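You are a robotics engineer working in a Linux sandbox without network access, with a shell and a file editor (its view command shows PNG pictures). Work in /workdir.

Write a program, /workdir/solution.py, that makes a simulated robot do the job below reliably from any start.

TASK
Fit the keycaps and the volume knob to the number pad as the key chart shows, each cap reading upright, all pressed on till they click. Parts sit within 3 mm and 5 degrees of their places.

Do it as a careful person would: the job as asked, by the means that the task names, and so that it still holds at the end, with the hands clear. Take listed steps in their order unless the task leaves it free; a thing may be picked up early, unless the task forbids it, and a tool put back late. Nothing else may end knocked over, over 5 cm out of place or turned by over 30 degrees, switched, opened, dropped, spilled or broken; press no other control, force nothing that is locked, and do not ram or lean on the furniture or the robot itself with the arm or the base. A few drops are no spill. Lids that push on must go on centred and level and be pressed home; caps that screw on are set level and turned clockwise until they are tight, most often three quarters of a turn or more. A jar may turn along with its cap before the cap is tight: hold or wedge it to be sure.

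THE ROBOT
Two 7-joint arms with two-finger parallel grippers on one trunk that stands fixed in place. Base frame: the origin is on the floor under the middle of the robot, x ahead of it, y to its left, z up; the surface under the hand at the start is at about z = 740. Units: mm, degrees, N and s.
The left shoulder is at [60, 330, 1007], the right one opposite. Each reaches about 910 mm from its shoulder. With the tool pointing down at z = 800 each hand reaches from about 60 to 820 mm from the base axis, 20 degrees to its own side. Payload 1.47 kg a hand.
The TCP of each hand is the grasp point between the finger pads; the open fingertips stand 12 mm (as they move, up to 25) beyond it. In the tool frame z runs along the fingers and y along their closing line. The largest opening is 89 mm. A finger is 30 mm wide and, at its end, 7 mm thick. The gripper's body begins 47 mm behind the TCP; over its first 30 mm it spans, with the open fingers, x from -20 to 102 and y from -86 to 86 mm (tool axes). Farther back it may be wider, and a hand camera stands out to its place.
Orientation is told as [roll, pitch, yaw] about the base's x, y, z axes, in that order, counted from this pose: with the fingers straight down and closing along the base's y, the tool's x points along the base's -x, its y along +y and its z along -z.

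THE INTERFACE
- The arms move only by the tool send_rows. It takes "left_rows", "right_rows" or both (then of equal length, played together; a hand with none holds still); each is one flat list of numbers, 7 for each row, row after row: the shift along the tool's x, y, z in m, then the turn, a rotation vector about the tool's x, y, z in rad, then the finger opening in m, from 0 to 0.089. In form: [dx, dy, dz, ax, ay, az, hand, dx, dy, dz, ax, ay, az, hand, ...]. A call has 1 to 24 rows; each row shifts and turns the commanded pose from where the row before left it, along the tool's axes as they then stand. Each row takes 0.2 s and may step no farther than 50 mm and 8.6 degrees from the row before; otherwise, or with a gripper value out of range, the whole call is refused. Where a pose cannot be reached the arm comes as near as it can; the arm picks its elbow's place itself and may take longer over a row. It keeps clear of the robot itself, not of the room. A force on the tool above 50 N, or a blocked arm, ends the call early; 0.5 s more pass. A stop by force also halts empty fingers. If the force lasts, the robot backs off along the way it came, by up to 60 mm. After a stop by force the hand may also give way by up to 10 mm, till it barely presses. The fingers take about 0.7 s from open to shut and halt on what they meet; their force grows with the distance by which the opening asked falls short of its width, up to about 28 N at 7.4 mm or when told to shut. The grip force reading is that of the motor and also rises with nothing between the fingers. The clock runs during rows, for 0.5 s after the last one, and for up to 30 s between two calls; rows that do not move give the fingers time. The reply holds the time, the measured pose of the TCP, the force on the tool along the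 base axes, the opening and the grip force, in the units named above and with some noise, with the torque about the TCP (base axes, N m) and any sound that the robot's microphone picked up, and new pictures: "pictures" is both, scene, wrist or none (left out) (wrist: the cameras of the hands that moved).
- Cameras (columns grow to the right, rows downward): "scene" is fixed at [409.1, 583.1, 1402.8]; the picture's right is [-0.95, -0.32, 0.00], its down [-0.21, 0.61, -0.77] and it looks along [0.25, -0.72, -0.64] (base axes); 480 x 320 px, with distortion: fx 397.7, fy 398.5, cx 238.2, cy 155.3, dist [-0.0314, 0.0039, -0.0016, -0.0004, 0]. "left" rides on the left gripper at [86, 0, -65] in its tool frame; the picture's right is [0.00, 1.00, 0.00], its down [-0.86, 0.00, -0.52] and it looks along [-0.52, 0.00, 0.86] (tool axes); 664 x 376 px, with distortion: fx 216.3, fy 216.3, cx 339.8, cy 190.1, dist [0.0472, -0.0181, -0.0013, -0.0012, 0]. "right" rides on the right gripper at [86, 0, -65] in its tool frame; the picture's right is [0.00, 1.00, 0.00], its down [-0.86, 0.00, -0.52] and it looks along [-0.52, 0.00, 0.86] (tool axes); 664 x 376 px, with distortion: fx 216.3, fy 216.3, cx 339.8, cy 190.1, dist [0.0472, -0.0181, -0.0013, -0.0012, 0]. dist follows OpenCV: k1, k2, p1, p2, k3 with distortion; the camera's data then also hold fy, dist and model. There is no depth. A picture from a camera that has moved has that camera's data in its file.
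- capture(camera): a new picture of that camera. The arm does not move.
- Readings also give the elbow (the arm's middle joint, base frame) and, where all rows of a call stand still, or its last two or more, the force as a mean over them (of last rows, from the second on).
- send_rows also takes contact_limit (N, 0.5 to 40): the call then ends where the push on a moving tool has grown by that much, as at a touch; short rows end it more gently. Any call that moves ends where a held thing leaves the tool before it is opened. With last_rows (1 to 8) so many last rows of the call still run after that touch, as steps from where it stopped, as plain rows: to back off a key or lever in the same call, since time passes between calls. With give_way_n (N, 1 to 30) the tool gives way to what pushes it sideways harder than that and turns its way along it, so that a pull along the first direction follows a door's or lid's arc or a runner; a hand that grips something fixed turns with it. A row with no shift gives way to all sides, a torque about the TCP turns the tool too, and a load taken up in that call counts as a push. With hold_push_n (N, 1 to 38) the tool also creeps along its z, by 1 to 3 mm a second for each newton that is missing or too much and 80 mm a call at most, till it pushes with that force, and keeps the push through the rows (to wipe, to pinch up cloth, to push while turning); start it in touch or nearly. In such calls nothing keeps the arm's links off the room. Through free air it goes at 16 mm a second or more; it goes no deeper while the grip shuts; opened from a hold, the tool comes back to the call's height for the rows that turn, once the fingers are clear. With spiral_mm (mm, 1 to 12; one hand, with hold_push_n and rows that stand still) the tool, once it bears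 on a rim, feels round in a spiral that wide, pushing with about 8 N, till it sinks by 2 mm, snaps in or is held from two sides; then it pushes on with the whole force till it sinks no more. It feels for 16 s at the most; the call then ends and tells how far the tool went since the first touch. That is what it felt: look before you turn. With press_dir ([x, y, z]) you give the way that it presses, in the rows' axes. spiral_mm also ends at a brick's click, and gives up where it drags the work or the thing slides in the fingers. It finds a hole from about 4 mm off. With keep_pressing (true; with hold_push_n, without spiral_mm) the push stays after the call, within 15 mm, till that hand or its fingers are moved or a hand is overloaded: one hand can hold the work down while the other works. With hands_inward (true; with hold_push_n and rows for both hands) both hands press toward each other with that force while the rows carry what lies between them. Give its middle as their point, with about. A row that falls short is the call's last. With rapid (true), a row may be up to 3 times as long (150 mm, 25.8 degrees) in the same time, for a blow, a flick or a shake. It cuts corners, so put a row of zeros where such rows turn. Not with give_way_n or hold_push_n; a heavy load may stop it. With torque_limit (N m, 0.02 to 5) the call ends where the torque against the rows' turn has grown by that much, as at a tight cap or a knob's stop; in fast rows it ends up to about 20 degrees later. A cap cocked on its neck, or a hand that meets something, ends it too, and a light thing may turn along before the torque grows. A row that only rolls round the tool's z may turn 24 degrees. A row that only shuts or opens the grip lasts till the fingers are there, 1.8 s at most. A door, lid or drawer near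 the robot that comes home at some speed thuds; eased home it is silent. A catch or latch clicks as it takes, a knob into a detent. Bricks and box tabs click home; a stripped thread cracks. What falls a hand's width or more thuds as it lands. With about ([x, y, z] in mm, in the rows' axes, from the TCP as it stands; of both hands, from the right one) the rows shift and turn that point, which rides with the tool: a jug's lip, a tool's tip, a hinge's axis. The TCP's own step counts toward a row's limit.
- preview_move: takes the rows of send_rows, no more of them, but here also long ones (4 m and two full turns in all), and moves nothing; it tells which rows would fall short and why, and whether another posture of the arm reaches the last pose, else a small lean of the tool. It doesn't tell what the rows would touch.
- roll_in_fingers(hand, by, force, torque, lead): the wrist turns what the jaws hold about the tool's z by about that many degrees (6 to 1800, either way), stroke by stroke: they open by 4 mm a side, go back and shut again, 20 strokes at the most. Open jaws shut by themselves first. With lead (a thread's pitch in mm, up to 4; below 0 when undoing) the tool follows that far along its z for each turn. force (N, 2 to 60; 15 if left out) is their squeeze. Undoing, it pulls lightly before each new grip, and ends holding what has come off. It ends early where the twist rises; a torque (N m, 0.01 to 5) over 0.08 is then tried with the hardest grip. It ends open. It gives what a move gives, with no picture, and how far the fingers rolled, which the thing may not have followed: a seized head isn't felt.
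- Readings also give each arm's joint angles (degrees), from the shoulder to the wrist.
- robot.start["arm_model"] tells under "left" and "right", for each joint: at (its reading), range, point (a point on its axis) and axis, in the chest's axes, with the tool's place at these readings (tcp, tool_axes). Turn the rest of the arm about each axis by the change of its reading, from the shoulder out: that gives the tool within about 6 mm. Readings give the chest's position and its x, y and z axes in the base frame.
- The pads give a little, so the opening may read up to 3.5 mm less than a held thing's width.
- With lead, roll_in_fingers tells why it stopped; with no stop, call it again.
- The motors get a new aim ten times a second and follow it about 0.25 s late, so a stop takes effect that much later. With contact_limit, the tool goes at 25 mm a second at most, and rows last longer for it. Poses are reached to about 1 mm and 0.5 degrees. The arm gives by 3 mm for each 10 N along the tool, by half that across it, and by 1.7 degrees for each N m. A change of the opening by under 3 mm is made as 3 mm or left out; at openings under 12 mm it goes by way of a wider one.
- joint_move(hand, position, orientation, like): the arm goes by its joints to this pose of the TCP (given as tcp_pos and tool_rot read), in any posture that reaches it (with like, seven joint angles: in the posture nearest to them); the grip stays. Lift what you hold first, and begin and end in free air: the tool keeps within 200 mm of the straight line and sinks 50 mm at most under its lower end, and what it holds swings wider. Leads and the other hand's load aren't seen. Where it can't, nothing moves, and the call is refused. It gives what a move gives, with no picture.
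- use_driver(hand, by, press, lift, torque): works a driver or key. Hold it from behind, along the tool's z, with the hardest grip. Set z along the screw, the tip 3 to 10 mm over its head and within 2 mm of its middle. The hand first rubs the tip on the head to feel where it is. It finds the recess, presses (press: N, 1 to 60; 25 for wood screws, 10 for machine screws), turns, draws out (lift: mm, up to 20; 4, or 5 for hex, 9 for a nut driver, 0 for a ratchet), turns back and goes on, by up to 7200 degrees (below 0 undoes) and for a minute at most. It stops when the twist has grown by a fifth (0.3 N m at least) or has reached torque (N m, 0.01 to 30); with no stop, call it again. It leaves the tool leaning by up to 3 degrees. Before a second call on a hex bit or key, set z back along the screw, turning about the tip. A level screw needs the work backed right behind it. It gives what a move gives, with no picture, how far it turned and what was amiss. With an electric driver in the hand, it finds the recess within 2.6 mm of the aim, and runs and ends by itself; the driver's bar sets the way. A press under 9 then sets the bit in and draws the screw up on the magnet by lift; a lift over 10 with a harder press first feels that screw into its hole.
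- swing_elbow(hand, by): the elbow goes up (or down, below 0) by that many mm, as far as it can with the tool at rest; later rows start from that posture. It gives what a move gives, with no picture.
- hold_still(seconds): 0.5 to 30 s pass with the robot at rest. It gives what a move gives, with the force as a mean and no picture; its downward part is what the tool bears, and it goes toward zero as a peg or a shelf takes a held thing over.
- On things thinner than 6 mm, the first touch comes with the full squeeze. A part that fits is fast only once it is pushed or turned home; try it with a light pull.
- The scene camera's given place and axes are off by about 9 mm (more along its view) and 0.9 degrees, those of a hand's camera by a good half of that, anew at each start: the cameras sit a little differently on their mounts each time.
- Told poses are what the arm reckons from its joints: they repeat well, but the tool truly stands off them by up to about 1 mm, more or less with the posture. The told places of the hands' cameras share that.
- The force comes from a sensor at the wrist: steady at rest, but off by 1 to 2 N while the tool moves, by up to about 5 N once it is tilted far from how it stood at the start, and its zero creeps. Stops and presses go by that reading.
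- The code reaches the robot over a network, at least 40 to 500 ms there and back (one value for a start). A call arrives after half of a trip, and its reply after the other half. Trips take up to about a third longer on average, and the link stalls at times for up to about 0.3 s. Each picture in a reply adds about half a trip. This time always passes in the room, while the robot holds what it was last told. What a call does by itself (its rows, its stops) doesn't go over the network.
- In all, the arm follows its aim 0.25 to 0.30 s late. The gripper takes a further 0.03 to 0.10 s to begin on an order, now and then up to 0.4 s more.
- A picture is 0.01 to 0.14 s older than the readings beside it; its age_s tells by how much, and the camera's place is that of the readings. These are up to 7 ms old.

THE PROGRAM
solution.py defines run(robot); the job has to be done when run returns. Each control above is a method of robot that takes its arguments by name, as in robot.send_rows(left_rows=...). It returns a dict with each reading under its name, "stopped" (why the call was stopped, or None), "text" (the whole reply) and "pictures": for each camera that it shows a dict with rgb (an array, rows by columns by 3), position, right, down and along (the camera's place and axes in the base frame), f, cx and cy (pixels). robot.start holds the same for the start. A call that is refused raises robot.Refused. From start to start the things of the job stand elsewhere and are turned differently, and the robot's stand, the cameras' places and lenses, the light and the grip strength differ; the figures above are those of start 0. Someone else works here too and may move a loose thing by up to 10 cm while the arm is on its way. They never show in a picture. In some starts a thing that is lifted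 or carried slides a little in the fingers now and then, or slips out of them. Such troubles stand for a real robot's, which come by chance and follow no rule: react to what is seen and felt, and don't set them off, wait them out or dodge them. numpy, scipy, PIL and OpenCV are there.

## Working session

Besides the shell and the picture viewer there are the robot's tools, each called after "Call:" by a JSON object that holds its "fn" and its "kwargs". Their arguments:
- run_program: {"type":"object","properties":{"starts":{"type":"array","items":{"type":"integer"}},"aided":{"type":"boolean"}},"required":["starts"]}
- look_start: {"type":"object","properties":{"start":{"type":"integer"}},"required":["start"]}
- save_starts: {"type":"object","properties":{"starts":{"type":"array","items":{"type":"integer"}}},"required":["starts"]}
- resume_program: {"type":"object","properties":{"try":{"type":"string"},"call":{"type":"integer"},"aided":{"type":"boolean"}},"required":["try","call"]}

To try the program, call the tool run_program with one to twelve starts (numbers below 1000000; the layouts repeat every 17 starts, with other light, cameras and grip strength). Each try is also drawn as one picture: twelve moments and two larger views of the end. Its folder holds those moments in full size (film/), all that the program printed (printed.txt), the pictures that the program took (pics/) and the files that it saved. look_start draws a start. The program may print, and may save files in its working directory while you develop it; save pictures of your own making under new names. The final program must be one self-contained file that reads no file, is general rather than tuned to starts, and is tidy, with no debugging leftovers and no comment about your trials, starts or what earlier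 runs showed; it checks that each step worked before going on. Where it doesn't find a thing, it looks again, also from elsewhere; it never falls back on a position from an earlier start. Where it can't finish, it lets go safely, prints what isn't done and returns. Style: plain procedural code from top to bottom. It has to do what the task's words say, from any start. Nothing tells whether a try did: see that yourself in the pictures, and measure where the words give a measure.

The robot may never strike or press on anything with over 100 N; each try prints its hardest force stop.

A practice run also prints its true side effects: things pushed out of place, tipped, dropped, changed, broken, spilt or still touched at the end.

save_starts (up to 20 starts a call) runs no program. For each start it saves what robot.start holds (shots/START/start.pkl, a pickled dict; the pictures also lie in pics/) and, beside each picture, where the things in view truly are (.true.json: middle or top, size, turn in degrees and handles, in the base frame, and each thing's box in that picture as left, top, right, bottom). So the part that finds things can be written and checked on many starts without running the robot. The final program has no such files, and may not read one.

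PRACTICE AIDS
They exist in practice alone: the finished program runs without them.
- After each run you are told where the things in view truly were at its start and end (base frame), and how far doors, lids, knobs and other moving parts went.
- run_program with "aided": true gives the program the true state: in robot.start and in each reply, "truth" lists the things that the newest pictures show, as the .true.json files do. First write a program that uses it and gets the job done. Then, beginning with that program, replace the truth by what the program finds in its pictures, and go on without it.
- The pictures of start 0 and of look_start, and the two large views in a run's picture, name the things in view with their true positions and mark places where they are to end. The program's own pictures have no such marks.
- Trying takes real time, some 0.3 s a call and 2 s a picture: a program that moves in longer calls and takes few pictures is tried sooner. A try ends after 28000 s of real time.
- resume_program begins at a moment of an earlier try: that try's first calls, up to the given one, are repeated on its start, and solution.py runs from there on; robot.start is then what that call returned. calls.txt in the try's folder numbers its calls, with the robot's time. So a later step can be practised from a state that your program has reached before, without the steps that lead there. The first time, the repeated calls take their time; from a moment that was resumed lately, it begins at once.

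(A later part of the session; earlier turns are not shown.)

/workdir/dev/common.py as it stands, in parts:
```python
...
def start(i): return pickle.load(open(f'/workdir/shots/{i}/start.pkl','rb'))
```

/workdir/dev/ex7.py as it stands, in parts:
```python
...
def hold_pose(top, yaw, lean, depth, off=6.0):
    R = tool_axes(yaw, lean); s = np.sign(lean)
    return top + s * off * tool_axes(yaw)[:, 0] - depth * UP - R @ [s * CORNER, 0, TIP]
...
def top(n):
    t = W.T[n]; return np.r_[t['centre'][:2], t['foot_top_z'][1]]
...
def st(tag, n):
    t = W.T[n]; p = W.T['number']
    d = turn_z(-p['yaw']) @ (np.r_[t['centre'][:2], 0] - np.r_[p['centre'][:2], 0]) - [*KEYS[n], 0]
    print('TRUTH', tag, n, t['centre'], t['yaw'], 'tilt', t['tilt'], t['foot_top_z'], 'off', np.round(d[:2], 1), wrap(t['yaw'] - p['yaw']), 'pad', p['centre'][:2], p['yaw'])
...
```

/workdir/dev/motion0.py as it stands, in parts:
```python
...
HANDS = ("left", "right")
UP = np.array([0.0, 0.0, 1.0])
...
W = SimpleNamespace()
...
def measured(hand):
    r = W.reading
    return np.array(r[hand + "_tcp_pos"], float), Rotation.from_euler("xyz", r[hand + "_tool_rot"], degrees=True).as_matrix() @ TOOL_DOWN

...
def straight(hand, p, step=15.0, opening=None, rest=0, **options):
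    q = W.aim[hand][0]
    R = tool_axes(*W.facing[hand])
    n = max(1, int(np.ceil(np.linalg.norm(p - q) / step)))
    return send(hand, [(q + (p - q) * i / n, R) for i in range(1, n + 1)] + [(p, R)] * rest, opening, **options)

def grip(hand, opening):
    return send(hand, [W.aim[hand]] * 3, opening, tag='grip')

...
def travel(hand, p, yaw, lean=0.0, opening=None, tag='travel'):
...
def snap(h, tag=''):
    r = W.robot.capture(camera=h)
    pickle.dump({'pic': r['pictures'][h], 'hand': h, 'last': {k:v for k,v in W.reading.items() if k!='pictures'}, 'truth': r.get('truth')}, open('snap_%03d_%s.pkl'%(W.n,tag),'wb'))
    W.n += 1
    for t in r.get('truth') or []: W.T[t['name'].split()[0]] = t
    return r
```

Call:
{"fn": "run_program", "kwargs": {"starts": [18,21], "aided": true}}

```text
start 18: the program ran to its end; ended at 718 s after 458 calls; force stops 0; side effects: none; picture: runs/010_start18/film.png
truly, at the start (base frame, mm): number pad middle [715.0, 48.0, 754.0], turned 42.0 degrees; volume knob middle [490.0, -46.0, 747.0], turned -154.0 degrees; seven keycap middle [583.0, -28.0, 746.0], turned -144.0 degrees; eight keycap middle [728.0, 279.0, 746.0], turned 93.0 degrees; nine keycap middle [535.0, 151.0, 746.0], turned -36.0 degrees; minus keycap middle [552.0, 28.0, 746.0], turned -127.0 degrees; four keycap middle [553.0, 95.0, 746.0], turned -127.0 degrees; five keycap middle [617.0, 212.0, 746.0], turned -48.0 degrees; six keycap middle [764.0, 171.0, 746.0], turned -161.0 degrees; plus keycap middle [715.0, 199.0, 746.0], turned -7.0 degrees; one keycap middle [741.0, -149.0, 746.0], turned 79.0 degrees; two keycap middle [580.0, 147.0, 746.0], turned 13.0 degrees; three keycap middle [513.0, 38.0, 746.0], turned -168.0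 degrees; enter keycap middle [665.0, -115.0, 746.0], turned -41.0 degrees; zero keycap middle [446.0, 210.0, 746.0], turned 3.0 degrees; point keycap middle [569.0, 200.0, 746.0], turned -120.0 degrees
truly, at the end (base frame, mm): number pad middle [720.0, 47.0, 754.0], turned 42.0 degrees; volume knob middle [711.0, 106.0, 764.0], turned 40.0 degrees; eight keycap middle [799.0, 233.0, 746.0], turned 74.0 degrees; nine keycap middle [717.0, 67.0, 765.0], turned 42.0 degrees; minus keycap middle [733.0, 81.0, 765.0], turned 41.0 degrees; four keycap middle [699.0, 21.0, 765.0], turned 42.0 degrees; five keycap middle [715.0, 36.0, 765.0], turned 44.0 degrees; six keycap middle [732.0, 50.0, 765.0], turned 42.0 degrees; plus keycap middle [748.0, 65.0, 764.0], turned 44.0 degrees; one keycap middle [741.0, -149.0, 746.0], turned 79.0 degrees; two keycap middle [730.0, 19.0, 764.0], turned 42.0 degrees; three keycap middle [746.0, 34.0, 765.0], turned 43.0 degrees; enter keycap middle [770.0, 40.0, 765.0], turned 42.0 degrees; zero keycap middle [737.0, -5.0, 765.0], turned 42.0 degrees; point keycap middle [771.0, -35.0, 746.0], turned 9.0 degrees; clip-on fan middle [610.0, 565.0, 747.0], turned -96.0 degrees
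.0] w 20.5 J [11, 66, 26, 48, -25, 71, -107]  ['stops so far: 6']
  t693.6 l  [716.4, 66.7, 816.7] [0.0, 0.0, 42.0] F [-0.1, -0.5, 0.3] w 20.5 J [11, 64, 27, 47, -25, 74, -107]  ['stops so far: 6']
TRUTH released nine [717.0, 67.0, 766.0] 42.0 tilt 0 [760.0, 772.0] off [ 0.2 -1.1] 0.0 pad [720.0, 47.0] 42.0
  t695.8 l travel [716.5, 67.5, 815.8] [0.1, 0.0, 42.0] F [0.1, -0.4, 0.4] w 0.0 J [11, 64, 27, 47, -25, 74, -108]  ['stops so far: 6']
  t697.5 l  [716.2, 68.0, 803.8] [0.1, 0.0, 42.0] F [-0.1, -0.4, 0.2] w 0.0 J [10, 64, 26, 48, -25, 72, -107]  ['stops so far: 6']
  t700.3 l touch [716.6, 68.0, 795.9] [0.1, 0.0, 42.0] F [0.0, -0.6, 0.5] w 0.0 J [10, 65, 26, 48, -25, 71, -107] STOP stopped in row 10 (left hand): the force on the tool changed by as much as was asked; the  ['stops so far: 6']
   touch above home 0.2 lean 0
  t701.8 l press [716.4, 68.1, 795.8] [-0.1, 0.0, 42.0] F [1.4, -1.2, 2.6] w 0.0 J [10, 65, 26, 49, -25, 71, -107]  ['stops so far: 6']
   P deep 2.5 F [ 1.5 -0.8  2.4] moved [-0.2  0.1 -0.1]
  t703.5 l press [716.3, 68.1, 795.6] [-0.3, -0.2, 42.0] F [0.0, -0.3, 8.3] w 0.0 J [10, 64, 26, 50, -25, 70, -107]  ['stops so far: 6']
   P deep 7.5 F [0.1 0.1 8.1] moved [-0.3  0.1 -0.3]
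  t705.2 l press [716.2, 68.2, 795.4] [-0.7, -0.3, 42.1] F [0.5, -0.3, 13.5] w 0.0 J [10, 64, 26, 51, -25, 69, -107]  ['stops so far: 6']
   P deep 12.5 F [ 0.6  0.1 13.3] moved [-0.4  0.2 -0.5]
  t706.9 l press [716.2, 68.0, 795.1] [-1.0, -0.4, 42.1] F [-0.9, 0.5, 19.4] w 0.0 J [9, 64, 26, 52, -25, 68, -106]  ['stops so far: 6']
   P deep 17.5 F [-0.8  0.9 19.2] moved [-0.4  0.  -0.8]
  t708.6 l press [716.0, 68.4, 794.3] [-1.3, -0.7, 42.2] F [0.6, -0.2, 23.3] w 0.0 J [9, 63, 26, 53, -26, 67, -106]  ['heard: snap', 'stops so far: 6']
   P deep 22.5 F [ 0.7  0.2 23.1] moved [-0.6  0.4 -1.6]
RESULT nine SNAP F 23.1 lean 0 above home -1.4
  t710.8 l  [716.5, 68.2, 796.8] [0.1, 0.0, 42.0] F [-0.2, -0.5, 0.1] w 0.0 J [10, 65, 26, 48, -25, 71, -107]  ['stops so far: 6']
  t712.2 l  [716.6, 67.4, 840.6] [0.1, 0.1, 42.0] F [0.2, -0.2, 0.0] w 0.0 J [11, 63, 26, 44, -24, 77, -108]  ['stops so far: 6']
TRUTH done nine [717.0, 67.0, 765.0] 42.0 tilt 0 [759.0, 771.0] off [ 0.2 -1.1] 0.0 pad [720.0, 47.0] 42.0
  t713.5 l  [716.6, 67.9, 849.9] [0.1, 0.1, 42.0] F [-0.3, -0.6, -0.2] w 0.0 J [11, 63, 26, 43, -24, 78, -108]  ['stops so far: 6']
  t718.0 l park [559.9, 500.1, 929.5] [0.1, 0.0, 49.9] F [0.1, -0.2, 0.0] w 0.0 J [-41, 14, 25, 107, -7, 60, -144]  ['stops so far: 6']

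start 21: the program ran to its end; ended at 487 s after 309 calls; force stops 0; side effects: none; picture: runs/010_start21/film.png
truly, at the start (base frame, mm): number pad middle [421.0, 269.0, 754.0], turned 5.0 degrees; volume knob middle [523.0, -3.0, 747.0], turned 141.0 degrees; seven keycap middle [587.0, 40.0, 746.0], turned 29.0 degrees; eight keycap middle [644.0, 25.0, 746.0], turned 105.0 degrees; nine keycap middle [644.0, -55.0, 746.0], turned -17.0 degrees; minus keycap middle [692.0, 154.0, 746.0], turned 158.0 degrees; four keycap middle [632.0, 202.0, 746.0], turned 96.0 degrees; five keycap middle [743.0, 171.0, 746.0], turned -92.0 degrees; six keycap middle [542.0, -124.0, 746.0], turned -18.0 degrees; plus keycap middle [726.0, -46.0, 746.0], turned 102.0 degrees; one keycap middle [647.0, -229.0, 746.0], turned -11.0 degrees; two keycap middle [542.0, 111.0, 746.0], turned -69.0 degrees; three keycap middle [597.0, -80.0, 746.0], turned -71.0 degrees; enter keycap middle [647.0, 99.0, 746.0], turned 81.0 degrees; zero keycap middle [487.0, -156.0, 746.0], turned 53.0 degrees; point keycap middle [453.0, 94.0, 746.0], turned 133.0 degrees
truly, at the end (base frame, mm): number pad middle [421.0, 269.0, 754.0], turned 5.0 degrees; volume knob middle [449.0, 322.0, 764.0], turned 2.0 degrees; seven keycap middle [587.0, 40.0, 746.0], turned 29.0 degrees; eight keycap middle [644.0, 25.0, 746.0], turned 105.0 degrees; nine keycap middle [431.0, 287.0, 765.0], turned 5.0 degrees; minus keycap middle [692.0, 154.0, 746.0], turned 158.0 degrees; four keycap middle [389.0, 261.0, 765.0], turned 5.0 degrees; five keycap middle [743.0, 171.0, 746.0], turned -92.0 degrees; six keycap middle [433.0, 265.0, 765.0], turned 4.0 degrees; plus keycap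 middle [726.0, -46.0, 746.0], turned 102.0 degrees; one keycap middle [647.0, -229.0, 746.0], turned -11.0 degrees; two keycap middle [413.0, 241.0, 765.0], turned 4.0 degrees; three keycap middle [435.0, 243.0, 765.0], turned 5.0 degrees; enter keycap middle [457.0, 234.0, 765.0], turned 5.0 degrees; point keycap middle [437.0, 221.0, 765.0], turned 5.0 degrees; boot stick middle [582.0, 554.0, 767.0], turned -180.0 degrees
vel [430.7, 288.0, 817.9] [0.1, -0.2, 5.0] F [0.2, 0.0, 0.1] w 15.1 J [-6, -3, 12, 148, 1, 34, -169]  
TRUTH hover nine [431.0, 288.0, 791.0] 5.0 tilt 1 [785.0, 797.0] off [0.6 0.1] 0.0 pad [421.0, 269.0] 5.0
  t461.4 l  [429.7, 288.0, 802.8] [0.1, -0.2, 5.0] F [-0.1, 0.3, 0.3] w 15.1 J [-6, 0, 12, 149, 0, 32, -168]  
  t464.5 l insert [430.2, 287.1, 793.9] [0.1, -0.2, 5.0] F [0.6, -0.3, -0.1] w 15.1 J [-6, 1, 12, 149, -1, 30, -168] STOP stopped in row 12 (left hand): the force on the tool changed by as much as was asked; the  
   insert above home 2.2
  t466.1 l grip [430.4, 288.3, 794.3] [0.1, -0.1, 4.9] F [-1.1, 1.2, 1.3] w 20.4 J [-6, 1, 12, 149, -1, 30, -168]  
  t467.5 l  [430.7, 288.2, 816.5] [0.1, -0.3, 5.0] F [-0.1, 0.3, 0.1] w 20.4 J [-6, -3, 12, 148, 1, 34, -169]  
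TRUTH released nine [430.0, 287.0, 766.0] 5.0 tilt 0 [760.0, 772.0] off [-0.5 -0.9] 0.0 pad [421.0, 269.0] 5.0
  t469.8 l travel [430.5, 288.3, 816.1] [0.1, -0.2, 5.0] F [-0.2, 0.3, 0.2] w 0.0 J [-6, -3, 12, 148, 1, 34, -169]  
  t471.6 l  [430.6, 287.4, 803.9] [0.1, -0.2, 5.0] F [0.4, 0.2, -0.1] w 0.0 J [-6, 0, 12, 149, 0, 32, -168]  
  t474.3 l touch [430.2, 287.6, 796.4] [0.1, -0.2, 5.0] F [-0.1, 0.1, 0.7] w 0.0 J [-6, 1, 12, 149, 0, 30, -168] STOP stopped in row 10 (left hand): the force on the tool changed by as much as was asked; the  
   touch above home 0.7 lean 0
  t475.8 l press [430.3, 287.6, 796.2] [0.0, -0.3, 5.0] F [0.0, -0.3, 4.2] w 0.0 J [-6, 1, 12, 149, 0, 30, -168]  
   P deep 2.5 F [-0.4 -0.5  4.3] moved [ 0.1  0.  -0.2]
  t477.4 l press [430.5, 287.5, 795.9] [-0.1, -0.2, 5.0] F [-1.9, 0.7, 12.5] w 0.0 J [-6, 1, 12, 149, 0, 30, -168]  
   P deep 6.6 F [-2.3  0.5 12.6] moved [ 0.3 -0.1 -0.5]
  t478.9 l press [430.3, 287.7, 795.0] [-0.2, -0.4, 5.0] F [-1.4, -0.1, 17.5] w 0.0 J [-6, 1, 12, 149, 0, 29, -168]  ['heard: snap']
   P deep 10.2 F [-1.8 -0.3 17.6] moved [ 0.1  0.1 -1.4]
RESULT nine SNAP F 17.6 lean 0 above home -0.7
  t480.5 l  [430.9, 287.1, 797.4] [-0.1, 0.2, 5.0] F [0.3, 0.1, 0.4] w 0.0 J [-6, 1, 12, 149, 0, 31, -168]  
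  t481.9 l  [430.4, 287.5, 840.8] [-0.1, 0.1, 5.0] F [0.0, 0.0, -0.2] w 0.0 J [-5, -6, 12, 147, 2, 39, -170]  
TRUTH done nine [431.0, 287.0, 765.0] 5.0 tilt 0 [759.0, 771.0] off [ 0.5 -0.9] 0.0 pad [421.0, 269.0] 5.0
  t483.2 l  [430.2, 287.4, 849.8] [-0.1, 0.1, 5.0] F [0.2, 0.1, 0.4] w 0.0 J [-5, -8, 12, 146, 3, 41, -170]  
  t486.6 l park [560.1, 499.9, 929.4] [-0.1, 0.2, 49.9] F [0.2, 0.0, 0.2] w 0.0 J [-18, 13, -1, 107, 1, 60, -149]
```

```bash
cd /workdir; for r in runs/010_start18 runs/010_start21; do echo == $r; grep -E "^(TRUTH|PLACE|FERRY|RESULT|MOVED|PAD|LOST|ERROR)|above home|leav|slip|thud" $r/printed.txt | cut -c1-200; done
```

```text
== runs/010_start18
PLACE volume left 0 0
TRUTH hover volume [706.0, 106.0, 790.0] 42.0 tilt 0 [782.0, 797.0] off [-0.9  0.1] 0.0 pad [715.0, 48.0] 42.0
   insert above home 8.9
TRUTH released volume [706.0, 108.0, 765.0] 40.0 tilt 0 [757.0, 772.0] off [0.5 1.6] -2.0 pad [715.0, 48.0] 42.0
   touch above home 0.6 lean 0
RESULT volume SNAP F 23.9 lean 0 above home -0.5
TRUTH done volume [706.0, 108.0, 764.0] 40.0 tilt 0 [756.0, 771.0] off [0.5 1.6] -2.0 pad [715.0, 48.0] 42.0
PLACE enter right 180 -24
TRUTH hover enter [765.0, 42.0, 791.0] 42.0 tilt 0 [784.0, 797.0] off [ 0.1 -0.9] 0.0 pad [715.0, 48.0] 42.0
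   insert above home 2.5
TRUTH released enter [764.0, 42.0, 766.0] 42.0 tilt 0 [760.0, 772.0] off [-0.6 -0.2] 0.0 pad [715.0, 48.0] 42.0
   touch above home -0.0 lean -24
RESULT enter SNAP F 26.3 lean -24 above home -1.8
TRUTH done enter [764.0, 42.0, 765.0] 42.0 tilt 0 [759.0, 771.0] off [-0.6 -0.2] 0.0 pad [715.0, 48.0] 42.0
PLACE zero right 180 -12
TRUTH hover zero [730.0, -4.0, 790.0] 42.0 tilt 1 [784.0, 796.0] off [-1.6 -0.7] 0.0 pad [715.0, 48.0] 42.0
   insert above home 1.6
TRUTH released zero [731.0, -3.0, 766.0] 43.0 tilt 0 [760.0, 772.0] off [-0.2 -0.6] 1.0 pad [715.0, 48.0] 42.0
   touch above home -0.1 lean -12
RESULT zero SNAP F 20.6 lean -12 above home -1.7
TRUTH done zero [731.0, -3.0, 765.0] 42.0 tilt 0 [759.0, 771.0] off [-0.2 -0.6] 0.0 pad [715.0, 48.0] 42.0
FERRY six left 90 12
TRUTH ferried six [440.0, 1.0, 746.0] -31.0 tilt 0 [740.0, 752.0] off [-246.8  153.1] -73.0 pad [715.0, 48.0] 42.0
PLACE six left 90 -12
TRUTH hover six [725.0, 53.0, 790.0] 43.0 tilt 0 [784.0, 796.0] off [-0.2  1. ] 1.0 pad [715.0, 48.0] 42.0
   insert above home 1.0
TRUTH released six [726.0, 52.0, 766.0] 43.0 tilt 0 [760.0, 772.0] off [-0.1 -0.4] 1.0 pad [715.0, 48.0] 42.0
   touch above home 0.3 lean -6
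RESULT six SNAP F 11.3 lean -6 above home -1.1
TRUTH done six [726.0, 52.0, 765.0] 43.0 tilt 0 [759.0, 771.0] off [-0.1 -0.4] 1.0 pad [715.0, 48.0] 42.0
PLACE three left 90 -12
TRUTH hover three [740.0, 37.0, 791.0] 42.0 tilt 1 [785.0, 797.0] off [0.2 1.1] 0.0 pad [715.0, 48.0] 42.0
   insert above home 1.1
TRUTH released three [741.0, 36.0, 766.0] 43.0 tilt 0 [760.0, 772.0] off [ 0.3 -0.3] 1.0 pad [715.0, 48.0] 42.0
   touch above home 0.3 lean -12
RESULT three SNAP F 15.6 lean -12 above home -1.3
TRUTH done three [741.0, 36.0, 765.0] 43.0 tilt 0 [759.0, 771.0] off [ 0.3 -0.3] 1.0 pad [715.0, 48.0] 42.0
PLACE point left 90 -18
TRUTH hover point [755.0, 21.0, 791.0] 42.0 tilt 0 [785.0, 797.0] off [0.7 1.2] 0.0 pad [715.0, 48.0] 42.0
   insert above home 0.6
TRUTH released point [771.0, -35.0, 746.0] 9.0 tilt 0 [740.0, 752.0] off [-24.3 -45.1] -32.0 pad [720.0, 44.0] 41.0
   touch above home -2.9 lean -18
RESULT point NOSNAP F 5.5 lean -18 above home -4.3
TRUTH done point [771.0, -35.0, 746.0] 9.0 tilt 0 [740.0, 752.0] off [-24.3 -45.1] -32.0 pad [720.0, 44.0] 41.0
PLACE plus left 90 -12
TRUTH hover plus [746.0, 62.0, 791.0] 41.0 tilt 0 [785.0, 797.0] off [-1.6  0.5] 0.0 pad [720.0, 44.0] 41.0
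   insert above home 1.0
TRUTH released plus [748.0, 62.0, 766.0] 43.0 tilt 0 [760.0, 772.0] off [-0.1 -1.4] 1.0 pad [720.0, 44.0] 42.0
   touch above home 0.3 lean -12
RESULT plus NOSNAP F 6.8 lean -12 above home -1.4
TRUTH done plus [748.0, 62.0, 764.0] 42.0 tilt 0 [758.0, 770.0] off [-0.1 -1.4] 0.0 pad [720.0, 44.0] 42.0
PLACE five left 90 -12
TRUTH hover five [715.0, 34.0, 790.0] 42.0 tilt 0 [784.0, 796.0] off [ 0.6 -0.1] 0.0 pad [720.0, 44.0] 42.0
   insert above home 1.3
TRUTH released five [715.0, 33.0, 766.0] 44.0 tilt 0 [760.0, 772.0] off [-0.1 -0.8] 2.0 pad [720.0, 44.0] 42.0
   touch above home 0.3 lean -6
RESULT five SNAP F 22.5 lean -6 above home -1.3
TRUTH done five [715.0, 33.0, 765.0] 44.0 tilt 0 [759.0, 771.0] off [-0.1 -0.8] 2.0 pad [720.0, 44.0] 42.0
PLACE two left 90 -12
TRUTH hover two [729.0, 17.0, 791.0] 43.0 tilt 0 [785.0, 797.0] off [-0.4 -0.1] 1.0 pad [720.0, 44.0] 42.0
   insert above home 0.7
TRUTH released two [730.0, 18.0, 766.0] 44.0 tilt 0 [760.0, 772.0] off [ 0.4 -0.8] 2.0 pad [720.0, 45.0] 42.0
   touch above home 0.3 lean -12
RESULT two NOSNAP F 7.4 lean -12 above home -1.4
TRUTH done two [730.0, 18.0, 764.0] 42.0 tilt 0 [758.0, 770.0] off [ 0.4 -0.8] 0.0 pad [720.0, 45.0] 42.0
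PLACE minus left 180 -12
TRUTH hover minus [733.0, 81.0, 791.0] 42.0 tilt 0 [785.0, 797.0] off [0.7 0.1] 0.0 pad [720.0, 45.0] 42.0
   insert above home 0.5
TRUTH released minus [733.0, 81.0, 766.0] 41.0 tilt 0 [760.0, 772.0] off [ 0.1 -0.7] -1.0 pad [720.0, 46.0] 42.0
   touch above home 0.4 lean -6
RESULT minus SNAP F 20.1 lean -6 above home -1.1
TRUTH done minus [733.0, 80.0, 765.0] 41.0 tilt 0 [759.0, 771.0] off [-0.6 -1.4] -1.0 pad [720.0, 46.0] 42.0
PLACE four left 0 0
TRUTH hover four [697.0, 20.0, 790.0] 42.0 tilt 1 [784.0, 796.0] off [-1.5  0.1] 0.0 pad [720.0, 46.0] 42.0
   insert above home 2.9
TRUTH released four [699.0, 20.0, 766.0] 42.0 tilt 0 [760.0, 772.0] off [-0.  -1.3] 0.0 pad [720.0, 46.0] 42.0
   touch above home 0.1 lean 0
RESULT four SNAP F 17.1 lean 0 above home -1.2
TRUTH done four [699.0, 20.0, 765.0] 42.0 tilt 0 [759.0, 771.0] off [-0.  -1.3] 0.0 pad [720.0, 46.0] 42.0
PLACE nine left 0 0
TRUTH hover nine [716.0, 68.0, 790.0] 42.0 tilt 0 [784.0, 796.0] off [0.7 1. ] 0.0 pad [720.0, 46.0] 42.0
   insert above home 1.5
TRUTH released nine [717.0, 67.0, 766.0] 42.0 tilt 0 [760.0, 772.0] off [ 0.2 -1.1] 0.0 pad [720.0, 47.0] 42.0
   touch above home 0.2 lean 0
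RESULT nine SNAP F 23.1 lean 0 above home -1.4
TRUTH done nine [717.0, 67.0, 765.0] 42.0 tilt 0 [759.0, 771.0] off [ 0.2 -1.1] 0.0 pad [720.0, 47.0] 42.0
== runs/010_start21
PLACE volume left 90 0
TRUTH hover volume [450.0, 321.0, 789.0] 5.0 tilt 0 [781.0, 797.0] off [0.4 0.3] 0.0 pad [421.0, 269.0] 5.0
   insert above home 7.6
TRUTH released volume [450.0, 322.0, 765.0] 3.0 tilt 0 [757.0, 772.0] off [0.5 1.3] -2.0 pad [421.0, 269.0] 5.0
   touch above home 0.8 lean 0
RESULT volume SNAP F 13.7 lean 0 above home -0.5
TRUTH done volume [449.0, 322.0, 764.0] 2.0 tilt 0 [756.0, 771.0] off [-0.5  1.4] -3.0 pad [421.0, 269.0] 5.0
PLACE enter left 270 0
TRUTH hover enter [457.0, 234.0, 790.0] 5.0 tilt 0 [784.0, 797.0] off [-0.2 -1. ] 0.0 pad [421.0, 269.0] 5.0
   insert above home 0.7
TRUTH released enter [457.0, 234.0, 766.0] 5.0 tilt 0 [760.0, 772.0] off [-0.2 -1. ] 0.0 pad [421.0, 269.0] 5.0
   touch above home 0.8 lean 0
RESULT enter SNAP F 11.9 lean 0 above home -0.9
TRUTH done enter [457.0, 234.0, 765.0] 5.0 tilt 0 [759.0, 771.0] off [-0.2 -1. ] 0.0 pad [421.0, 269.0] 5.0
PLACE zero right 0 0
TRUTH hover zero [482.0, -147.0, 746.0] 81.0 tilt 0 [740.0, 752.0] off [  46.5 -371.7] 76.0 pad [421.0, 269.0] 5.0
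LOST zero
PLACE six right 0 0
TRUTH hover six [432.0, 266.0, 790.0] 5.0 tilt 0 [784.0, 796.0] off [-0.3  0.1] 0.0 pad [421.0, 269.0] 5.0
   insert above home 3.1
TRUTH released six [432.0, 265.0, 766.0] 4.0 tilt 0 [760.0, 772.0] off [-0.4 -0.9] -1.0 pad [421.0, 269.0] 5.0
   touch above home 0.5 lean 0
RESULT six SNAP F 21.6 lean 0 above home -1.1
TRUTH done six [432.0, 265.0, 765.0] 4.0 tilt 0 [759.0, 771.0] off [-0.4 -0.9] -1.0 pad [421.0, 269.0] 5.0
PLACE three right 0 0
TRUTH hover three [434.0, 244.0, 791.0] 5.0 tilt 0 [785.0, 797.0] off [-0.2 -0. ] 0.0 pad [421.0, 269.0] 5.0
   insert above home 3.5
TRUTH released three [434.0, 243.0, 766.0] 4.0 tilt 0 [760.0, 772.0] off [-0.3 -1. ] -1.0 pad [421.0, 269.0] 5.0
   touch above home 0.5 lean 0
RESULT three SNAP F 19.4 lean 0 above home -1.2
TRUTH done three [434.0, 244.0, 765.0] 5.0 tilt 0 [759.0, 771.0] off [-0.2 -0. ] 0.0 pad [421.0, 269.0] 5.0
PLACE point left 0 0
TRUTH hover point [435.0, 222.0, 790.0] 5.0 tilt 0 [784.0, 796.0] off [-1.1 -0. ] 0.0 pad [421.0, 269.0] 5.0
   insert above home 4.1
TRUTH released point [436.0, 222.0, 766.0] 5.0 tilt 0 [760.0, 772.0] off [-0.2 -0.1] 0.0 pad [421.0, 269.0] 5.0
   touch above home 0.6 lean 0
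RESULT point SNAP F 18.3 lean 0 above home -0.7
TRUTH done point [436.0, 222.0, 765.0] 5.0 tilt 0 [759.0, 771.0] off [-0.2 -0.1] 0.0 pad [421.0, 269.0] 5.0
ERROR plus ValueError('min() iterable argument is empty')
ERROR five ValueError('min() iterable argument is empty')
PLACE two left 0 0
TRUTH hover two [413.0, 242.0, 792.0] 5.0 tilt 0 [786.0, 798.0] off [ 0.7 -0.2] 0.0 pad [421.0, 269.0] 5.0
   insert above home 3.8
TRUTH released two [412.0, 241.0, 766.0] 4.0 tilt 0 [760.0, 772.0] off [-0.4 -1.1] -1.0 pad [421.0, 269.0] 5.0
   touch above home 0.4 lean 0
RESULT two SNAP F 22.0 lean 0 above home -0.9
TRUTH done two [412.0, 242.0, 765.0] 4.0 tilt 0 [759.0, 771.0] off [-0.3 -0.1] -1.0 pad [421.0, 269.0] 5.0
ERROR minus ValueError('min() iterable argument is empty')
PLACE four left 0 0
TRUTH hover four [388.0, 262.0, 790.0] 5.0 tilt 0 [784.0, 796.0] off [-0.5 -0.1] 0.0 pad [421.0, 269.0] 5.0
   insert above home 1.4
TRUTH released four [388.0, 261.0, 766.0] 5.0 tilt 0 [760.0, 772.0] off [-0.6 -1.1] 0.0 pad [421.0, 269.0] 5.0
   touch above home 0.7 lean 0
RESULT four SNAP F 24.4 lean 0 above home -0.8
TRUTH done four [389.0, 261.0, 765.0] 5.0 tilt 0 [759.0, 771.0] off [ 0.4 -1.2] 0.0 pad [421.0, 269.0] 5.0
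PLACE nine left 0 0
TRUTH hover nine [431.0, 288.0, 791.0] 5.0 tilt 1 [785.0, 797.0] off [0.6 0.1] 0.0 pad [421.0, 269.0] 5.0
   insert above home 2.2
TRUTH released nine [430.0, 287.0, 766.0] 5.0 tilt 0 [760.0, 772.0] off [-0.5 -0.9] 0.0 pad [421.0, 269.0] 5.0
   touch above home 0.7 lean 0
RESULT nine SNAP F 17.6 lean 0 above home -0.7
TRUTH done nine [431.0, 287.0, 765.0] 5.0 tilt 0 [759.0, 771.0] off [ 0.5 -0.9] 0.0 pad [421.0, 269.0] 5.0
```

```bash
cd /workdir && f=runs/010_start18/printed.txt; awk '/PLACE point/,/TRUTH released point/' $f | cut -c1-230 | sed -E 's/J \[[^]]*\]//'; awk '/TRUTH released plus/,/TRUTH done plus/' $f | grep -E "P deep|heard|touch"| cut -c1-200; awk '/TRUTH released two/,/TRUTH done two/' $f | grep -E "P deep|heard|touch"| cut -c1-200; awk '/PLACE zero/,/LOST/' runs/010_start21/printed.txt | cut -c1-400| sed -E 's/J \[[^]]*\]//'
```

```text
PLACE point left 90 -18
  t347.5 l travel [568.7, 199.9, 820.5] [0.0, 17.9, -30.0] F [0.2, -0.1, -0.6] w 26.4   
  t349.5 l  [568.6, 200.2, 776.0] [0.0, 17.9, -30.1] F [-0.2, -0.3, -0.3] w 26.4   
  t351.2 l grip [568.5, 200.4, 776.0] [0.0, 17.9, -30.1] F [-0.2, -0.4, -0.2] w 15.2   
  t352.8 l  [568.2, 200.6, 820.2] [0.0, 17.9, -30.1] F [0.1, 0.0, -0.7] w 15.2   
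  t362.2 l travel [755.6, 20.2, 821.1] [0.1, 18.0, 132.1] F [0.1, -0.3, 0.2] w 15.2   
TRUTH hover point [755.0, 21.0, 791.0] 42.0 tilt 0 [785.0, 797.0] off [0.7 1.2] 0.0 pad [715.0, 48.0] 42.0
  t363.9 l  [756.0, 19.1, 805.7] [0.1, 18.0, 132.1] F [0.3, -0.3, 0.3] w 15.2   
  t367.2 l insert [756.5, 18.9, 795.7] [0.0, 18.0, 132.1] F [0.1, -0.3, 0.8] w 15.2  STOP stopped in row 13 (left hand): the force on the tool changed by as much as was asked; the  
   insert above home 0.6
  t368.7 l grip [756.4, 18.8, 795.4] [0.1, 18.0, 132.2] F [0.2, -0.6, 0.0] w 20.0   
  t370.2 l  [756.8, 19.3, 819.7] [0.0, 18.0, 132.2] F [0.3, 0.1, 0.3] w 20.0   
TRUTH released point [771.0, -35.0, 746.0] 9.0 tilt 0 [740.0, 752.0] off [-24.3 -45.1] -32.0 pad [720.0, 44.0] 41.0
  t438.1 l touch [753.5, 55.7, 798.6] [0.0, 12.0, 130.9] F [0.0, -0.3, 0.7] w 0.0 J [7, 64, 27, 53, -21, 56, -21] STOP stopped in row 11 (left hand): the force on the tool changed by as much as was as
   touch above home 0.3 lean -12
   P deep 2.5 F [ 0.1 -0.3  2.8] moved [-0.5  0.2 -0.1]
   P deep 7.5 F [ 0.2 -0.6  7.6] moved [-0.8  0.5 -0.3]
   P deep 12.5 F [ 0.   0.1 12.7] moved [-0.8  0.3 -0.5]
   P deep 17.5 F [ 1.  -1.1 16.3] moved [-1.1  0.6 -0.7]
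   P deep 22.5 F [-0.3  0.4 20.8] moved [-1.2  0.9 -1.7]
   P deep 27.5 F [-0.5  0.4 25.7] moved [-1.3  1.  -1.7]
   P deep 32.5 F [ 0.   0.4 29.8] moved [-1.5  1.  -1.7]
   P deep 37.5 F [-1.4  0.6  3.6] moved [-1.5  1.  -1.5]
   P deep 42.5 F [ 1.4 -1.1  6.2] moved [-1.3  1.2 -1.9]
   P deep 47.5 F [-0.1 -0.4 11.5] moved [-1.3  1.2 -2. ]
   P deep 52.5 F [ 1.  -1.4 16. ] moved [-1.3  1.3 -2. ]
   P deep 57.5 F [-0.2  0.1 21.4] moved [-1.3  1.3 -2. ]
   P deep 62.5 F [ 0.2 -0.2 25.7] moved [-1.5  1.3 -2. ]
   P deep 67.5 F [-0.6  0.2 31.1] moved [-1.6  1.4 -2.1]
   P deep 72.5 F [-2.5  0.7  4.3] moved [-1.6  1.3 -1.5]
   P deep 77.5 F [ 1.  -1.1  6.8] moved [-1.9  1.9 -1.7]
  t543.5 l touch [735.2, 11.2, 798.6] [0.0, 11.9, 132.0] F [0.0, -0.3, 0.9] w 0.0 J [16, 63, 17, 53, -12, 55, -20] STOP stopped in row 9 (left hand): the force on the tool changed by as much as was as
   touch above home 0.3 lean -12
   P deep 2.5 F [ 1.1 -0.2  2.7] moved [-0.2  0.  -0.1]
   P deep 7.5 F [0.4 0.4 7.6] moved [-0.1  0.  -0.4]
   P deep 12.5 F [-0.6  0.3 12.5] moved [-0.2  0.3 -1.1]
   P deep 17.5 F [-0.4  1.  15.7] moved [-0.6  0.7 -1.7]
   P deep 22.5 F [ 0.8 -0.5 20.4] moved [-0.7  0.9 -1.7]
   P deep 27.5 F [-0.7  0.2 25.4] moved [-0.8  0.9 -1.8]
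   P deep 32.5 F [-0.3  0.2 29.7] moved [-0.9  1.  -1.8]
   P deep 37.5 F [-0.9  0.8  3.8] moved [-0.8  1.  -1.1]
   P deep 42.5 F [ 1.3 -0.6  6.9] moved [-0.8  1.1 -1.5]
   P deep 47.5 F [-0.3 -0.6 11.8] moved [-0.7  0.9 -1.8]
   P deep 52.5 F [ 0.7 -0.1 16.6] moved [-0.9  0.9 -1.8]
   P deep 57.5 F [ 0.5 -0.9 20.3] moved [-0.9  1.  -1.9]
   P deep 62.5 F [-1.9  1.1 26.6] moved [-0.9  1.  -1.9]
   P deep 67.5 F [ 1.2 -1.3 30.3] moved [-1.2  1.2 -1.9]
   P deep 72.5 F [-1.7  0.6  4.3] moved [-0.9  0.9 -1.3]
   P deep 77.5 F [ 1.2 -0.4  7.4] moved [-0.9  1.  -1.7]
PLACE zero right 0 0
  t160.6 r travel [487.0, -155.8, 818.0] [0.1, -0.1, 53.1] F [-0.4, 0.2, -0.2] w 26.9   
  t162.7 r  [486.8, -156.2, 773.1] [0.1, -0.1, 53.1] F [-0.3, 0.3, 0.2] w 26.9   
  t164.5 r grip [486.9, -156.3, 773.1] [0.1, -0.1, 53.1] F [-0.5, 0.3, 0.1] w 15.1   
  t166.1 r  [487.0, -156.4, 816.7] [-0.1, 0.3, 53.1] F [-0.5, 0.3, 0.1] w 15.1   
  t167.8 r travel [484.2, -140.5, 817.1] [-0.1, 0.3, 65.3] F [-0.5, 0.5, 0.0] w 0.0  STOP stopped in row 4 (right hand): the held thing left the tool; the commanded pose is now the 
  t171.4 r rise [484.1, -140.5, 900.7] [0.0, 0.1, 4.9] F [-0.7, 0.2, -0.2] w 0.0   
  t178.2 r straighten [  58.   16.    0.  106.    0.   58. -127.] [345.9, 128.6, 909.7] [0.0, 0.0, 4.8] F [-0.6, 0.2, 0.1] w 0.0   
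  t180.9 r travel [403.3, 219.0, 817.9] [0.0, 0.0, 5.2] F [-0.2, 0.5, 0.1] w 0.0   
TRUTH hover zero [482.0, -147.0, 746.0] 81.0 tilt 0 [740.0, 752.0] off [  46.5 -371.7] 76.0 pad [421.0, 269.0] 5.0
LOST zero
```

```bash
cd /workdir && f=runs/010_start18/printed.txt; awk '/TRUTH released two/,/TRUTH done two/' $f | grep -vE "P deep"| cut -c1-420 | sed -E 's/J \[[^]]*\]//' | sed -n '1,14p;20,26p'; awk '$2>530 && $2<580' runs/010_start18/calls.txt | tr '\n' ';'; grep -E "PLACE|RESULT|P deep" $f | grep -B2 RESULT | cut -c1-120
```

```text
TRUTH released two [730.0, 18.0, 766.0] 44.0 tilt 0 [760.0, 772.0] off [ 0.4 -0.8] 2.0 pad [720.0, 45.0] 42.0
  t539.2 l travel [736.0, 11.1, 818.3] [0.0, 11.9, 132.0] F [0.0, -0.1, 0.4] w 0.0   ['stops so far: 4']
  t541.0 l  [735.0, 10.9, 806.6] [0.0, 11.9, 132.0] F [-0.2, -0.4, 0.4] w 0.0   ['stops so far: 4']
  t543.5 l touch [735.2, 11.2, 798.6] [0.0, 11.9, 132.0] F [0.0, -0.3, 0.9] w 0.0  STOP stopped in row 9 (left hand): the force on the tool changed by as much as was asked; the c ['stops so far: 4']
   touch above home 0.3 lean -12
  t545.0 l press [735.0, 11.2, 798.5] [0.0, 12.0, 132.0] F [0.9, -0.6, 3.1] w 0.0   ['stops so far: 4']
  t546.7 l press [735.1, 11.2, 798.2] [-0.2, 12.2, 132.0] F [0.2, 0.0, 8.0] w 0.0   ['stops so far: 4']
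  t548.4 l press [735.0, 11.5, 797.5] [-0.2, 12.4, 132.0] F [-0.8, -0.1, 12.9] w 0.0   ['stops so far: 4']
  t550.1 l press [734.6, 11.9, 796.9] [-0.4, 12.6, 132.0] F [-0.6, 0.6, 16.1] w 0.0   ['stops so far: 4']
  t551.8 l press [734.5, 12.1, 796.9] [-0.5, 13.0, 131.9] F [0.6, -0.9, 20.8] w 0.0   ['stops so far: 4']
  t553.5 l press [734.4, 12.1, 796.8] [-0.6, 13.2, 131.9] F [-0.9, -0.2, 25.8] w 0.0   ['stops so far: 4']
  t555.2 l press [734.3, 12.2, 796.8] [-0.8, 13.5, 131.9] F [-0.5, -0.2, 30.1] w 0.0   ['stops so far: 4']
  t557.5 l press [734.4, 12.2, 797.5] [-1.0, 13.7, 131.9] F [-1.1, 0.4, 4.2] w 0.0  STOP stopped in row 5 (left hand): the arm was blocked; the commanded pose is now the measured  ['stops so far: 5']
  t559.2 l press [734.4, 12.3, 797.1] [-0.2, 12.3, 132.0] F [1.1, -1.0, 7.3] w 0.0   ['stops so far: 5']
  t569.9 l press [734.3, 12.1, 797.3] [-1.0, 13.5, 132.0] F [-1.9, 0.2, 4.7] w 0.0  STOP stopped in row 5 (left hand): the arm was blocked; the commanded pose is now the measured  ['stops so far: 6']
  t571.6 l press [734.3, 12.2, 796.9] [-0.3, 12.4, 132.2] F [1.0, -0.8, 7.8] w 0.0   ['stops so far: 6']
RESULT two NOSNAP F 7.4 lean -12 above home -1.4
  t573.0 l  [736.0, 11.6, 798.5] [-0.1, 12.0, 132.2] F [0.3, -0.2, 0.2] w 0.0   ['stops so far: 6']
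  t574.3 l  [735.8, 11.4, 842.1] [-0.1, 12.1, 132.2] F [0.5, -0.5, 0.6] w 0.0   ['stops so far: 6']
TRUTH done two [730.0, 18.0, 764.0] 42.0 tilt 0 [758.0, 770.0] off [ 0.4 -0.8] 0.0 pad [720.0, 45.0] 42.0
337 531.2 s send_rows;338 534.6 s send_rows;339 535.9 s send_rows;340 537.2 s send_rows;341 537.4 s capture;342 537.7 s preview_move;343 539.2 s send_rows;344 541.0 s send_rows;345 543.5 s send_rows;346 545.0 s send_rows;347 546.7 s send_rows;348 548.4 s send_rows;349 550.1 s send_rows;350 551.8 s send_rows;351 553.5 s send_rows;352 555.2 s send_rows;353 557.5 s send_rows;354 559.2 s send_rows;355 560.9 s send_rows;356 562.6 s send_rows;357 564.3 s send_rows;358 566.0 s send_rows;359 567.7 s send_rows;360 569.9 s send_rows;361 571.6 s send_rows;362 573.0 s send_rows;363 574.3 s send_rows;364 574.5 s capture;365 575.5 s send_rows;366 575.7 s preview_move;367 578.6 s send_rows;368 578.8 s capture;369 579.1 s preview_move;   P deep 17.5 F [ 0.  -0.5 19. ] moved [-0.4  0.1 -0.4]
   P deep 22.5 F [-1.3  0.2 23.9] moved [-0.5 -0.2 -1.1]
RESULT volume SNAP F 23.9 lean 0 above home -0.5
--
   P deep 27.5 F [ 0.3  0.2 23. ] moved [-1.7 -1.  -1.1]
   P deep 32.5 F [ 0.7  0.3 26.3] moved [-1.7 -1.1 -1.8]
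RESULT enter SNAP F 26.3 lean -24 above home -1.8
--
   P deep 17.2 F [-0.4 -0.4 17.6] moved [-0.8 -0.5 -0.6]
   P deep 22.2 F [ 0.6  0.6 20.6] moved [-1.  -0.5 -1.6]
RESULT zero SNAP F 20.6 lean -12 above home -1.7
--
   P deep 7.5 F [ 1.  -0.6  7.6] moved [-1.   0.3 -0.3]
   P deep 12.5 F [ 1.2 -0.8 11.3] moved [-1.   0.4 -1.4]
RESULT six SNAP F 11.3 lean -6 above home -1.1
--
   P deep 12.5 F [-0.4 -0.2 12.2] moved [-0.7  0.4 -0.4]
   P deep 17.5 F [ 1.4 -1.1 15.6] moved [-0.7  0.2 -1.6]
RESULT three SNAP F 15.6 lean -12 above home -1.3
--
   P deep 72.5 F [-3.3  1.9  3.6] moved [-2.1  1.5 -1.1]
   P deep 77.5 F [ 1.  -0.2  5.5] moved [-2.1  2.3 -1.4]
RESULT point NOSNAP F 5.5 lean -18 above home -4.3
--
   P deep 72.5 F [-2.5  0.7  4.3] moved [-1.6  1.3 -1.5]
   P deep 77.5 F [ 1.  -1.1  6.8] moved [-1.9  1.9 -1.7]
RESULT plus NOSNAP F 6.8 lean -12 above home -1.4
--
   P deep 17.5 F [ 0.7 -0.7 18.6] moved [-0.5  0.3 -0.6]
   P deep 22.5 F [ 0.2 -0.5 22.5] moved [-0.5  0.3 -1.6]
RESULT five SNAP F 22.5 lean -6 above home -1.3
--
   P deep 72.5 F [-1.7  0.6  4.3] moved [-0.9  0.9 -1.3]
   P deep 77.5 F [ 1.2 -0.4  7.4] moved [-0.9  1.  -1.7]
RESULT two NOSNAP F 7.4 lean -12 above home -1.4
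--
   P deep 17.5 F [ 0.4  0.6 17.6] moved [-1.   0.3 -0.7]
   P deep 22.5 F [ 3.   0.1 20.1] moved [-1.   0.6 -1.5]
RESULT minus SNAP F 20.1 lean -6 above home -1.1
--
   P deep 12.5 F [ 0.7  0.4 12.8] moved [-1.   0.3 -0.5]
   P deep 17.5 F [-0.2 -0.3 17.1] moved [-1.2  0.5 -1.3]
RESULT four SNAP F 17.1 lean 0 above home -1.2
--
   P deep 17.5 F [-0.8  0.9 19.2] moved [-0.4  0.  -0.8]
   P deep 22.5 F [ 0.7  0.2 23.1] moved [-0.6  0.4 -1.6]
RESULT nine SNAP F 23.1 lean 0 above home -1.4
```

```bash
cd /workdir && cat > dev/ex8.py <<'E'

def resume(robot, lean):
    W.robot, W.reading = robot, robot.start
    print(list(robot.start.keys()))
    W.shoulder = {'left': np.array([60, 330, 1007.]), 'right': np.array([60, -330, 1007.])}
    W.aim = {h: measured(h) for h in HANDS}
    W.facing = {h: (robot.start[h + "_tool_rot"][2], lean.get(h, 0)) for h in HANDS}
    W.opening = {h: robot.start[h + '_grip_width'] for h in HANDS}
    W.table = 740.0
    W.chart_y, W.chart_x = np.array([-1000.0, 1000.0]), np.array([812.0, 812.0])
    W.n = 0; W.T = {}; W.busy = 'left'
def run(robot):
    resume(robot, {'left': -12}); h = 'left'
    snap(h, 'a'); print(W.T['two'], W.T['plus'])
    for n in ('two', 'plus', 'five'):
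        yaw = W.T['number']['yaw'] + 90; l = -12
        p = hold_pose(top(n), yaw, l, 2.5)
        travel(h, p + UP * 20, yaw, l, 19)
        straight(h, p + UP * 6, 8); straight(h, p, 1, contact_limit=3); grip(h, 0)
        for i in range(5):
            straight(h, W.aim[h][0] + UP * 1.0, 1, rest=2, tag='pull')
        snap(h, 'pulled'); st('pulled', n)
        straight(h, W.aim[h][0] - UP * 5, 1, contact_limit=3)
        grip(h, 19); straight(h, p + UP * 25, 5); snap(h, 'b'); st('after', n)
E
cat dev/motion0.py dev/ex7.py dev/ex8.py > solution.py
```

```text
(no output)
```

Call:
{"fn": "resume_program", "kwargs": {"try": "runs/010_start18", "call": 363, "aided": true}}

```text
start 18: the program ran to its end; ended at 631 s after 46 calls; force stops 0; side effects: none; picture: runs/011_start18/film.png
truly, at the start (base frame, mm): number pad middle [715.0, 48.0, 754.0], turned 42.0 degrees; volume knob middle [490.0, -46.0, 747.0], turned -154.0 degrees; seven keycap middle [583.0, -28.0, 746.0], turned -144.0 degrees; eight keycap middle [728.0, 279.0, 746.0], turned 93.0 degrees; nine keycap middle [535.0, 151.0, 746.0], turned -36.0 degrees; minus keycap middle [552.0, 28.0, 746.0], turned -127.0 degrees; four keycap middle [553.0, 95.0, 746.0], turned -127.0 degrees; five keycap middle [617.0, 212.0, 746.0], turned -48.0 degrees; six keycap middle [764.0, 171.0, 746.0], turned -161.0 degrees; plus keycap middle [715.0, 199.0, 746.0], turned -7.0 degrees; one keycap middle [741.0, -149.0, 746.0], turned 79.0 degrees; two keycap middle [580.0, 147.0, 746.0], turned 13.0 degrees; three keycap middle [513.0, 38.0, 746.0], turned -168.0 degrees; enter keycap middle [665.0, -115.0, 746.0], turned -41.0 degrees; zero keycap middle [446.0, 210.0,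 746.0], turned 3.0 degrees; point keycap middle [569.0, 200.0, 746.0], turned -120.0 degrees
truly, at the end (base frame, mm): number pad middle [724.0, 46.0, 754.0], turned 44.0 degrees; volume knob middle [714.0, 105.0, 764.0], turned 42.0 degrees; seven keycap middle [583.0, -28.0, 746.0], turned -144.0 degrees; eight keycap middle [799.0, 233.0, 746.0], turned 74.0 degrees; minus keycap middle [552.0, 28.0, 746.0], turned -127.0 degrees; five keycap middle [720.0, 35.0, 765.0], turned 46.0 degrees; six keycap middle [736.0, 51.0, 765.0], turned 45.0 degrees; plus keycap middle [752.0, 66.0, 766.0], turned 43.0 degrees; one keycap middle [741.0, -149.0, 746.0], turned 79.0 degrees; two keycap middle [735.0, 20.0, 764.0], turned 44.0 degrees; three keycap middle [751.0, 35.0, 765.0], turned 45.0 degrees; enter keycap middle [775.0, 42.0, 765.0], turned 44.0 degrees; zero keycap middle [743.0, -4.0, 765.0], turned 44.0 degrees; point keycap middle [771.0, -35.0, 746.0], turned 9.0 degrees; key chart middle [919.0, 90.0, 873.0], turned -90.0 degrees; battery shell middle [615.0, -430.0, 748.0], turned -90.0 degrees
, 776.0] off [ 0.3 -1.8] 0.0 pad [723.0, 47.0] 44.0
  t608.9 l  [753.8, 63.3, 798.0] [-0.2, 12.0, 133.7] F [0.7, -0.4, 0.7] w 13.2 J [11, 61, 16, 56, -11, 54, -23] STOP stopped in row 5 (left hand): the force on the tool changed by as much as was asked; the c ['stops so far: 6']
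  t610.4 l grip [753.9, 63.6, 797.9] [-0.2, 12.0, 133.7] F [1.0, 0.5, 0.4] w 18.7 J [11, 61, 16, 56, -11, 54, -23]  ['stops so far: 6']
  t612.1 l  [753.2, 63.4, 819.6] [-0.1, 12.0, 133.7] F [0.1, -0.9, 0.3] w 19.1 J [11, 60, 16, 55, -10, 56, -23]  ['stops so far: 6']
TRUTH after plus [751.0, 66.0, 766.0] 43.0 tilt 0 [760.0, 772.0] off [ 0.3 -1.8] -1.0 pad [723.0, 47.0] 44.0
  t614.3 l travel [721.6, 33.6, 815.8] [-0.2, 12.0, 133.7] F [0.1, -0.6, 0.6] w 19.1 J [13, 54, 16, 66, -11, 50, -19]  ['stops so far: 6']
  t615.4 l  [721.0, 33.0, 802.0] [0.3, 12.2, 134.3] F [0.0, -0.4, 0.6] w 19.1 J [13, 55, 16, 66, -11, 49, -18]  ['stops so far: 6']
  t617.3 l  [721.0, 33.1, 796.8] [0.3, 12.2, 134.3] F [-1.1, -1.0, 3.3] w 18.7 J [13, 56, 16, 66, -11, 48, -18]  ['stops so far: 6']
  t618.9 l grip [720.9, 33.5, 795.9] [0.4, 12.2, 134.4] F [-0.2, 0.4, 1.8] w 14.7 J [13, 56, 16, 66, -11, 48, -18]  ['stops so far: 6']
  t620.2 l pull [721.0, 33.4, 796.0] [0.5, 12.0, 134.3] F [-2.0, 1.2, -0.3] w 14.7 J [13, 56, 16, 66, -11, 49, -18]  ['stops so far: 6']
  t621.5 l pull [721.4, 33.4, 796.6] [0.3, 12.2, 134.4] F [0.1, 0.5, -2.8] w 14.7 J [13, 56, 16, 66, -11, 48, -18]  ['stops so far: 6']
  t622.8 l pull [721.4, 33.3, 797.7] [0.4, 12.3, 134.4] F [0.2, -0.1, -3.2] w 14.7 J [13, 56, 16, 66, -11, 48, -18]  ['stops so far: 6']
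  t624.1 l pull [721.6, 33.5, 798.6] [0.4, 12.3, 134.4] F [0.2, 0.2, -3.5] w 14.7 J [13, 56, 16, 66, -11, 48, -18]  ['stops so far: 6']
  t625.4 l pull [721.7, 33.0, 800.0] [0.4, 12.3, 134.4] F [0.1, 0.2, -3.5] w 14.3 J [13, 56, 16, 66, -11, 49, -18]  ['stops so far: 6']
TRUTH pulled five [719.0, 35.0, 768.0] 46.0 tilt 1 [762.0, 774.0] off [-0.2 -0.4] 2.0 pad [724.0, 46.0] 44.0
  t627.4 l  [721.4, 32.4, 796.4] [0.1, 12.2, 134.3] F [-1.4, -0.4, -0.1] w 14.3 J [13, 56, 16, 66, -11, 48, -18]  ['stops so far: 6']
  t629.0 l grip [721.7, 32.7, 796.6] [0.2, 12.3, 134.4] F [-0.1, -2.2, 0.7] w 18.7 J [13, 56, 16, 66, -11, 48, -18]  ['stops so far: 6']
  t630.7 l  [721.3, 33.8, 821.0] [0.2, 12.2, 134.4] F [0.1, -0.5, 0.2] w 19.1 J [13, 54, 16, 66, -10, 51, -18]  ['stops so far: 6']
TRUTH after five [720.0, 35.0, 765.0] 46.0 tilt 0 [759.0, 771.0] off [ 0.5 -1.1] 2.0 pad [724.0, 46.0] 44.0
```

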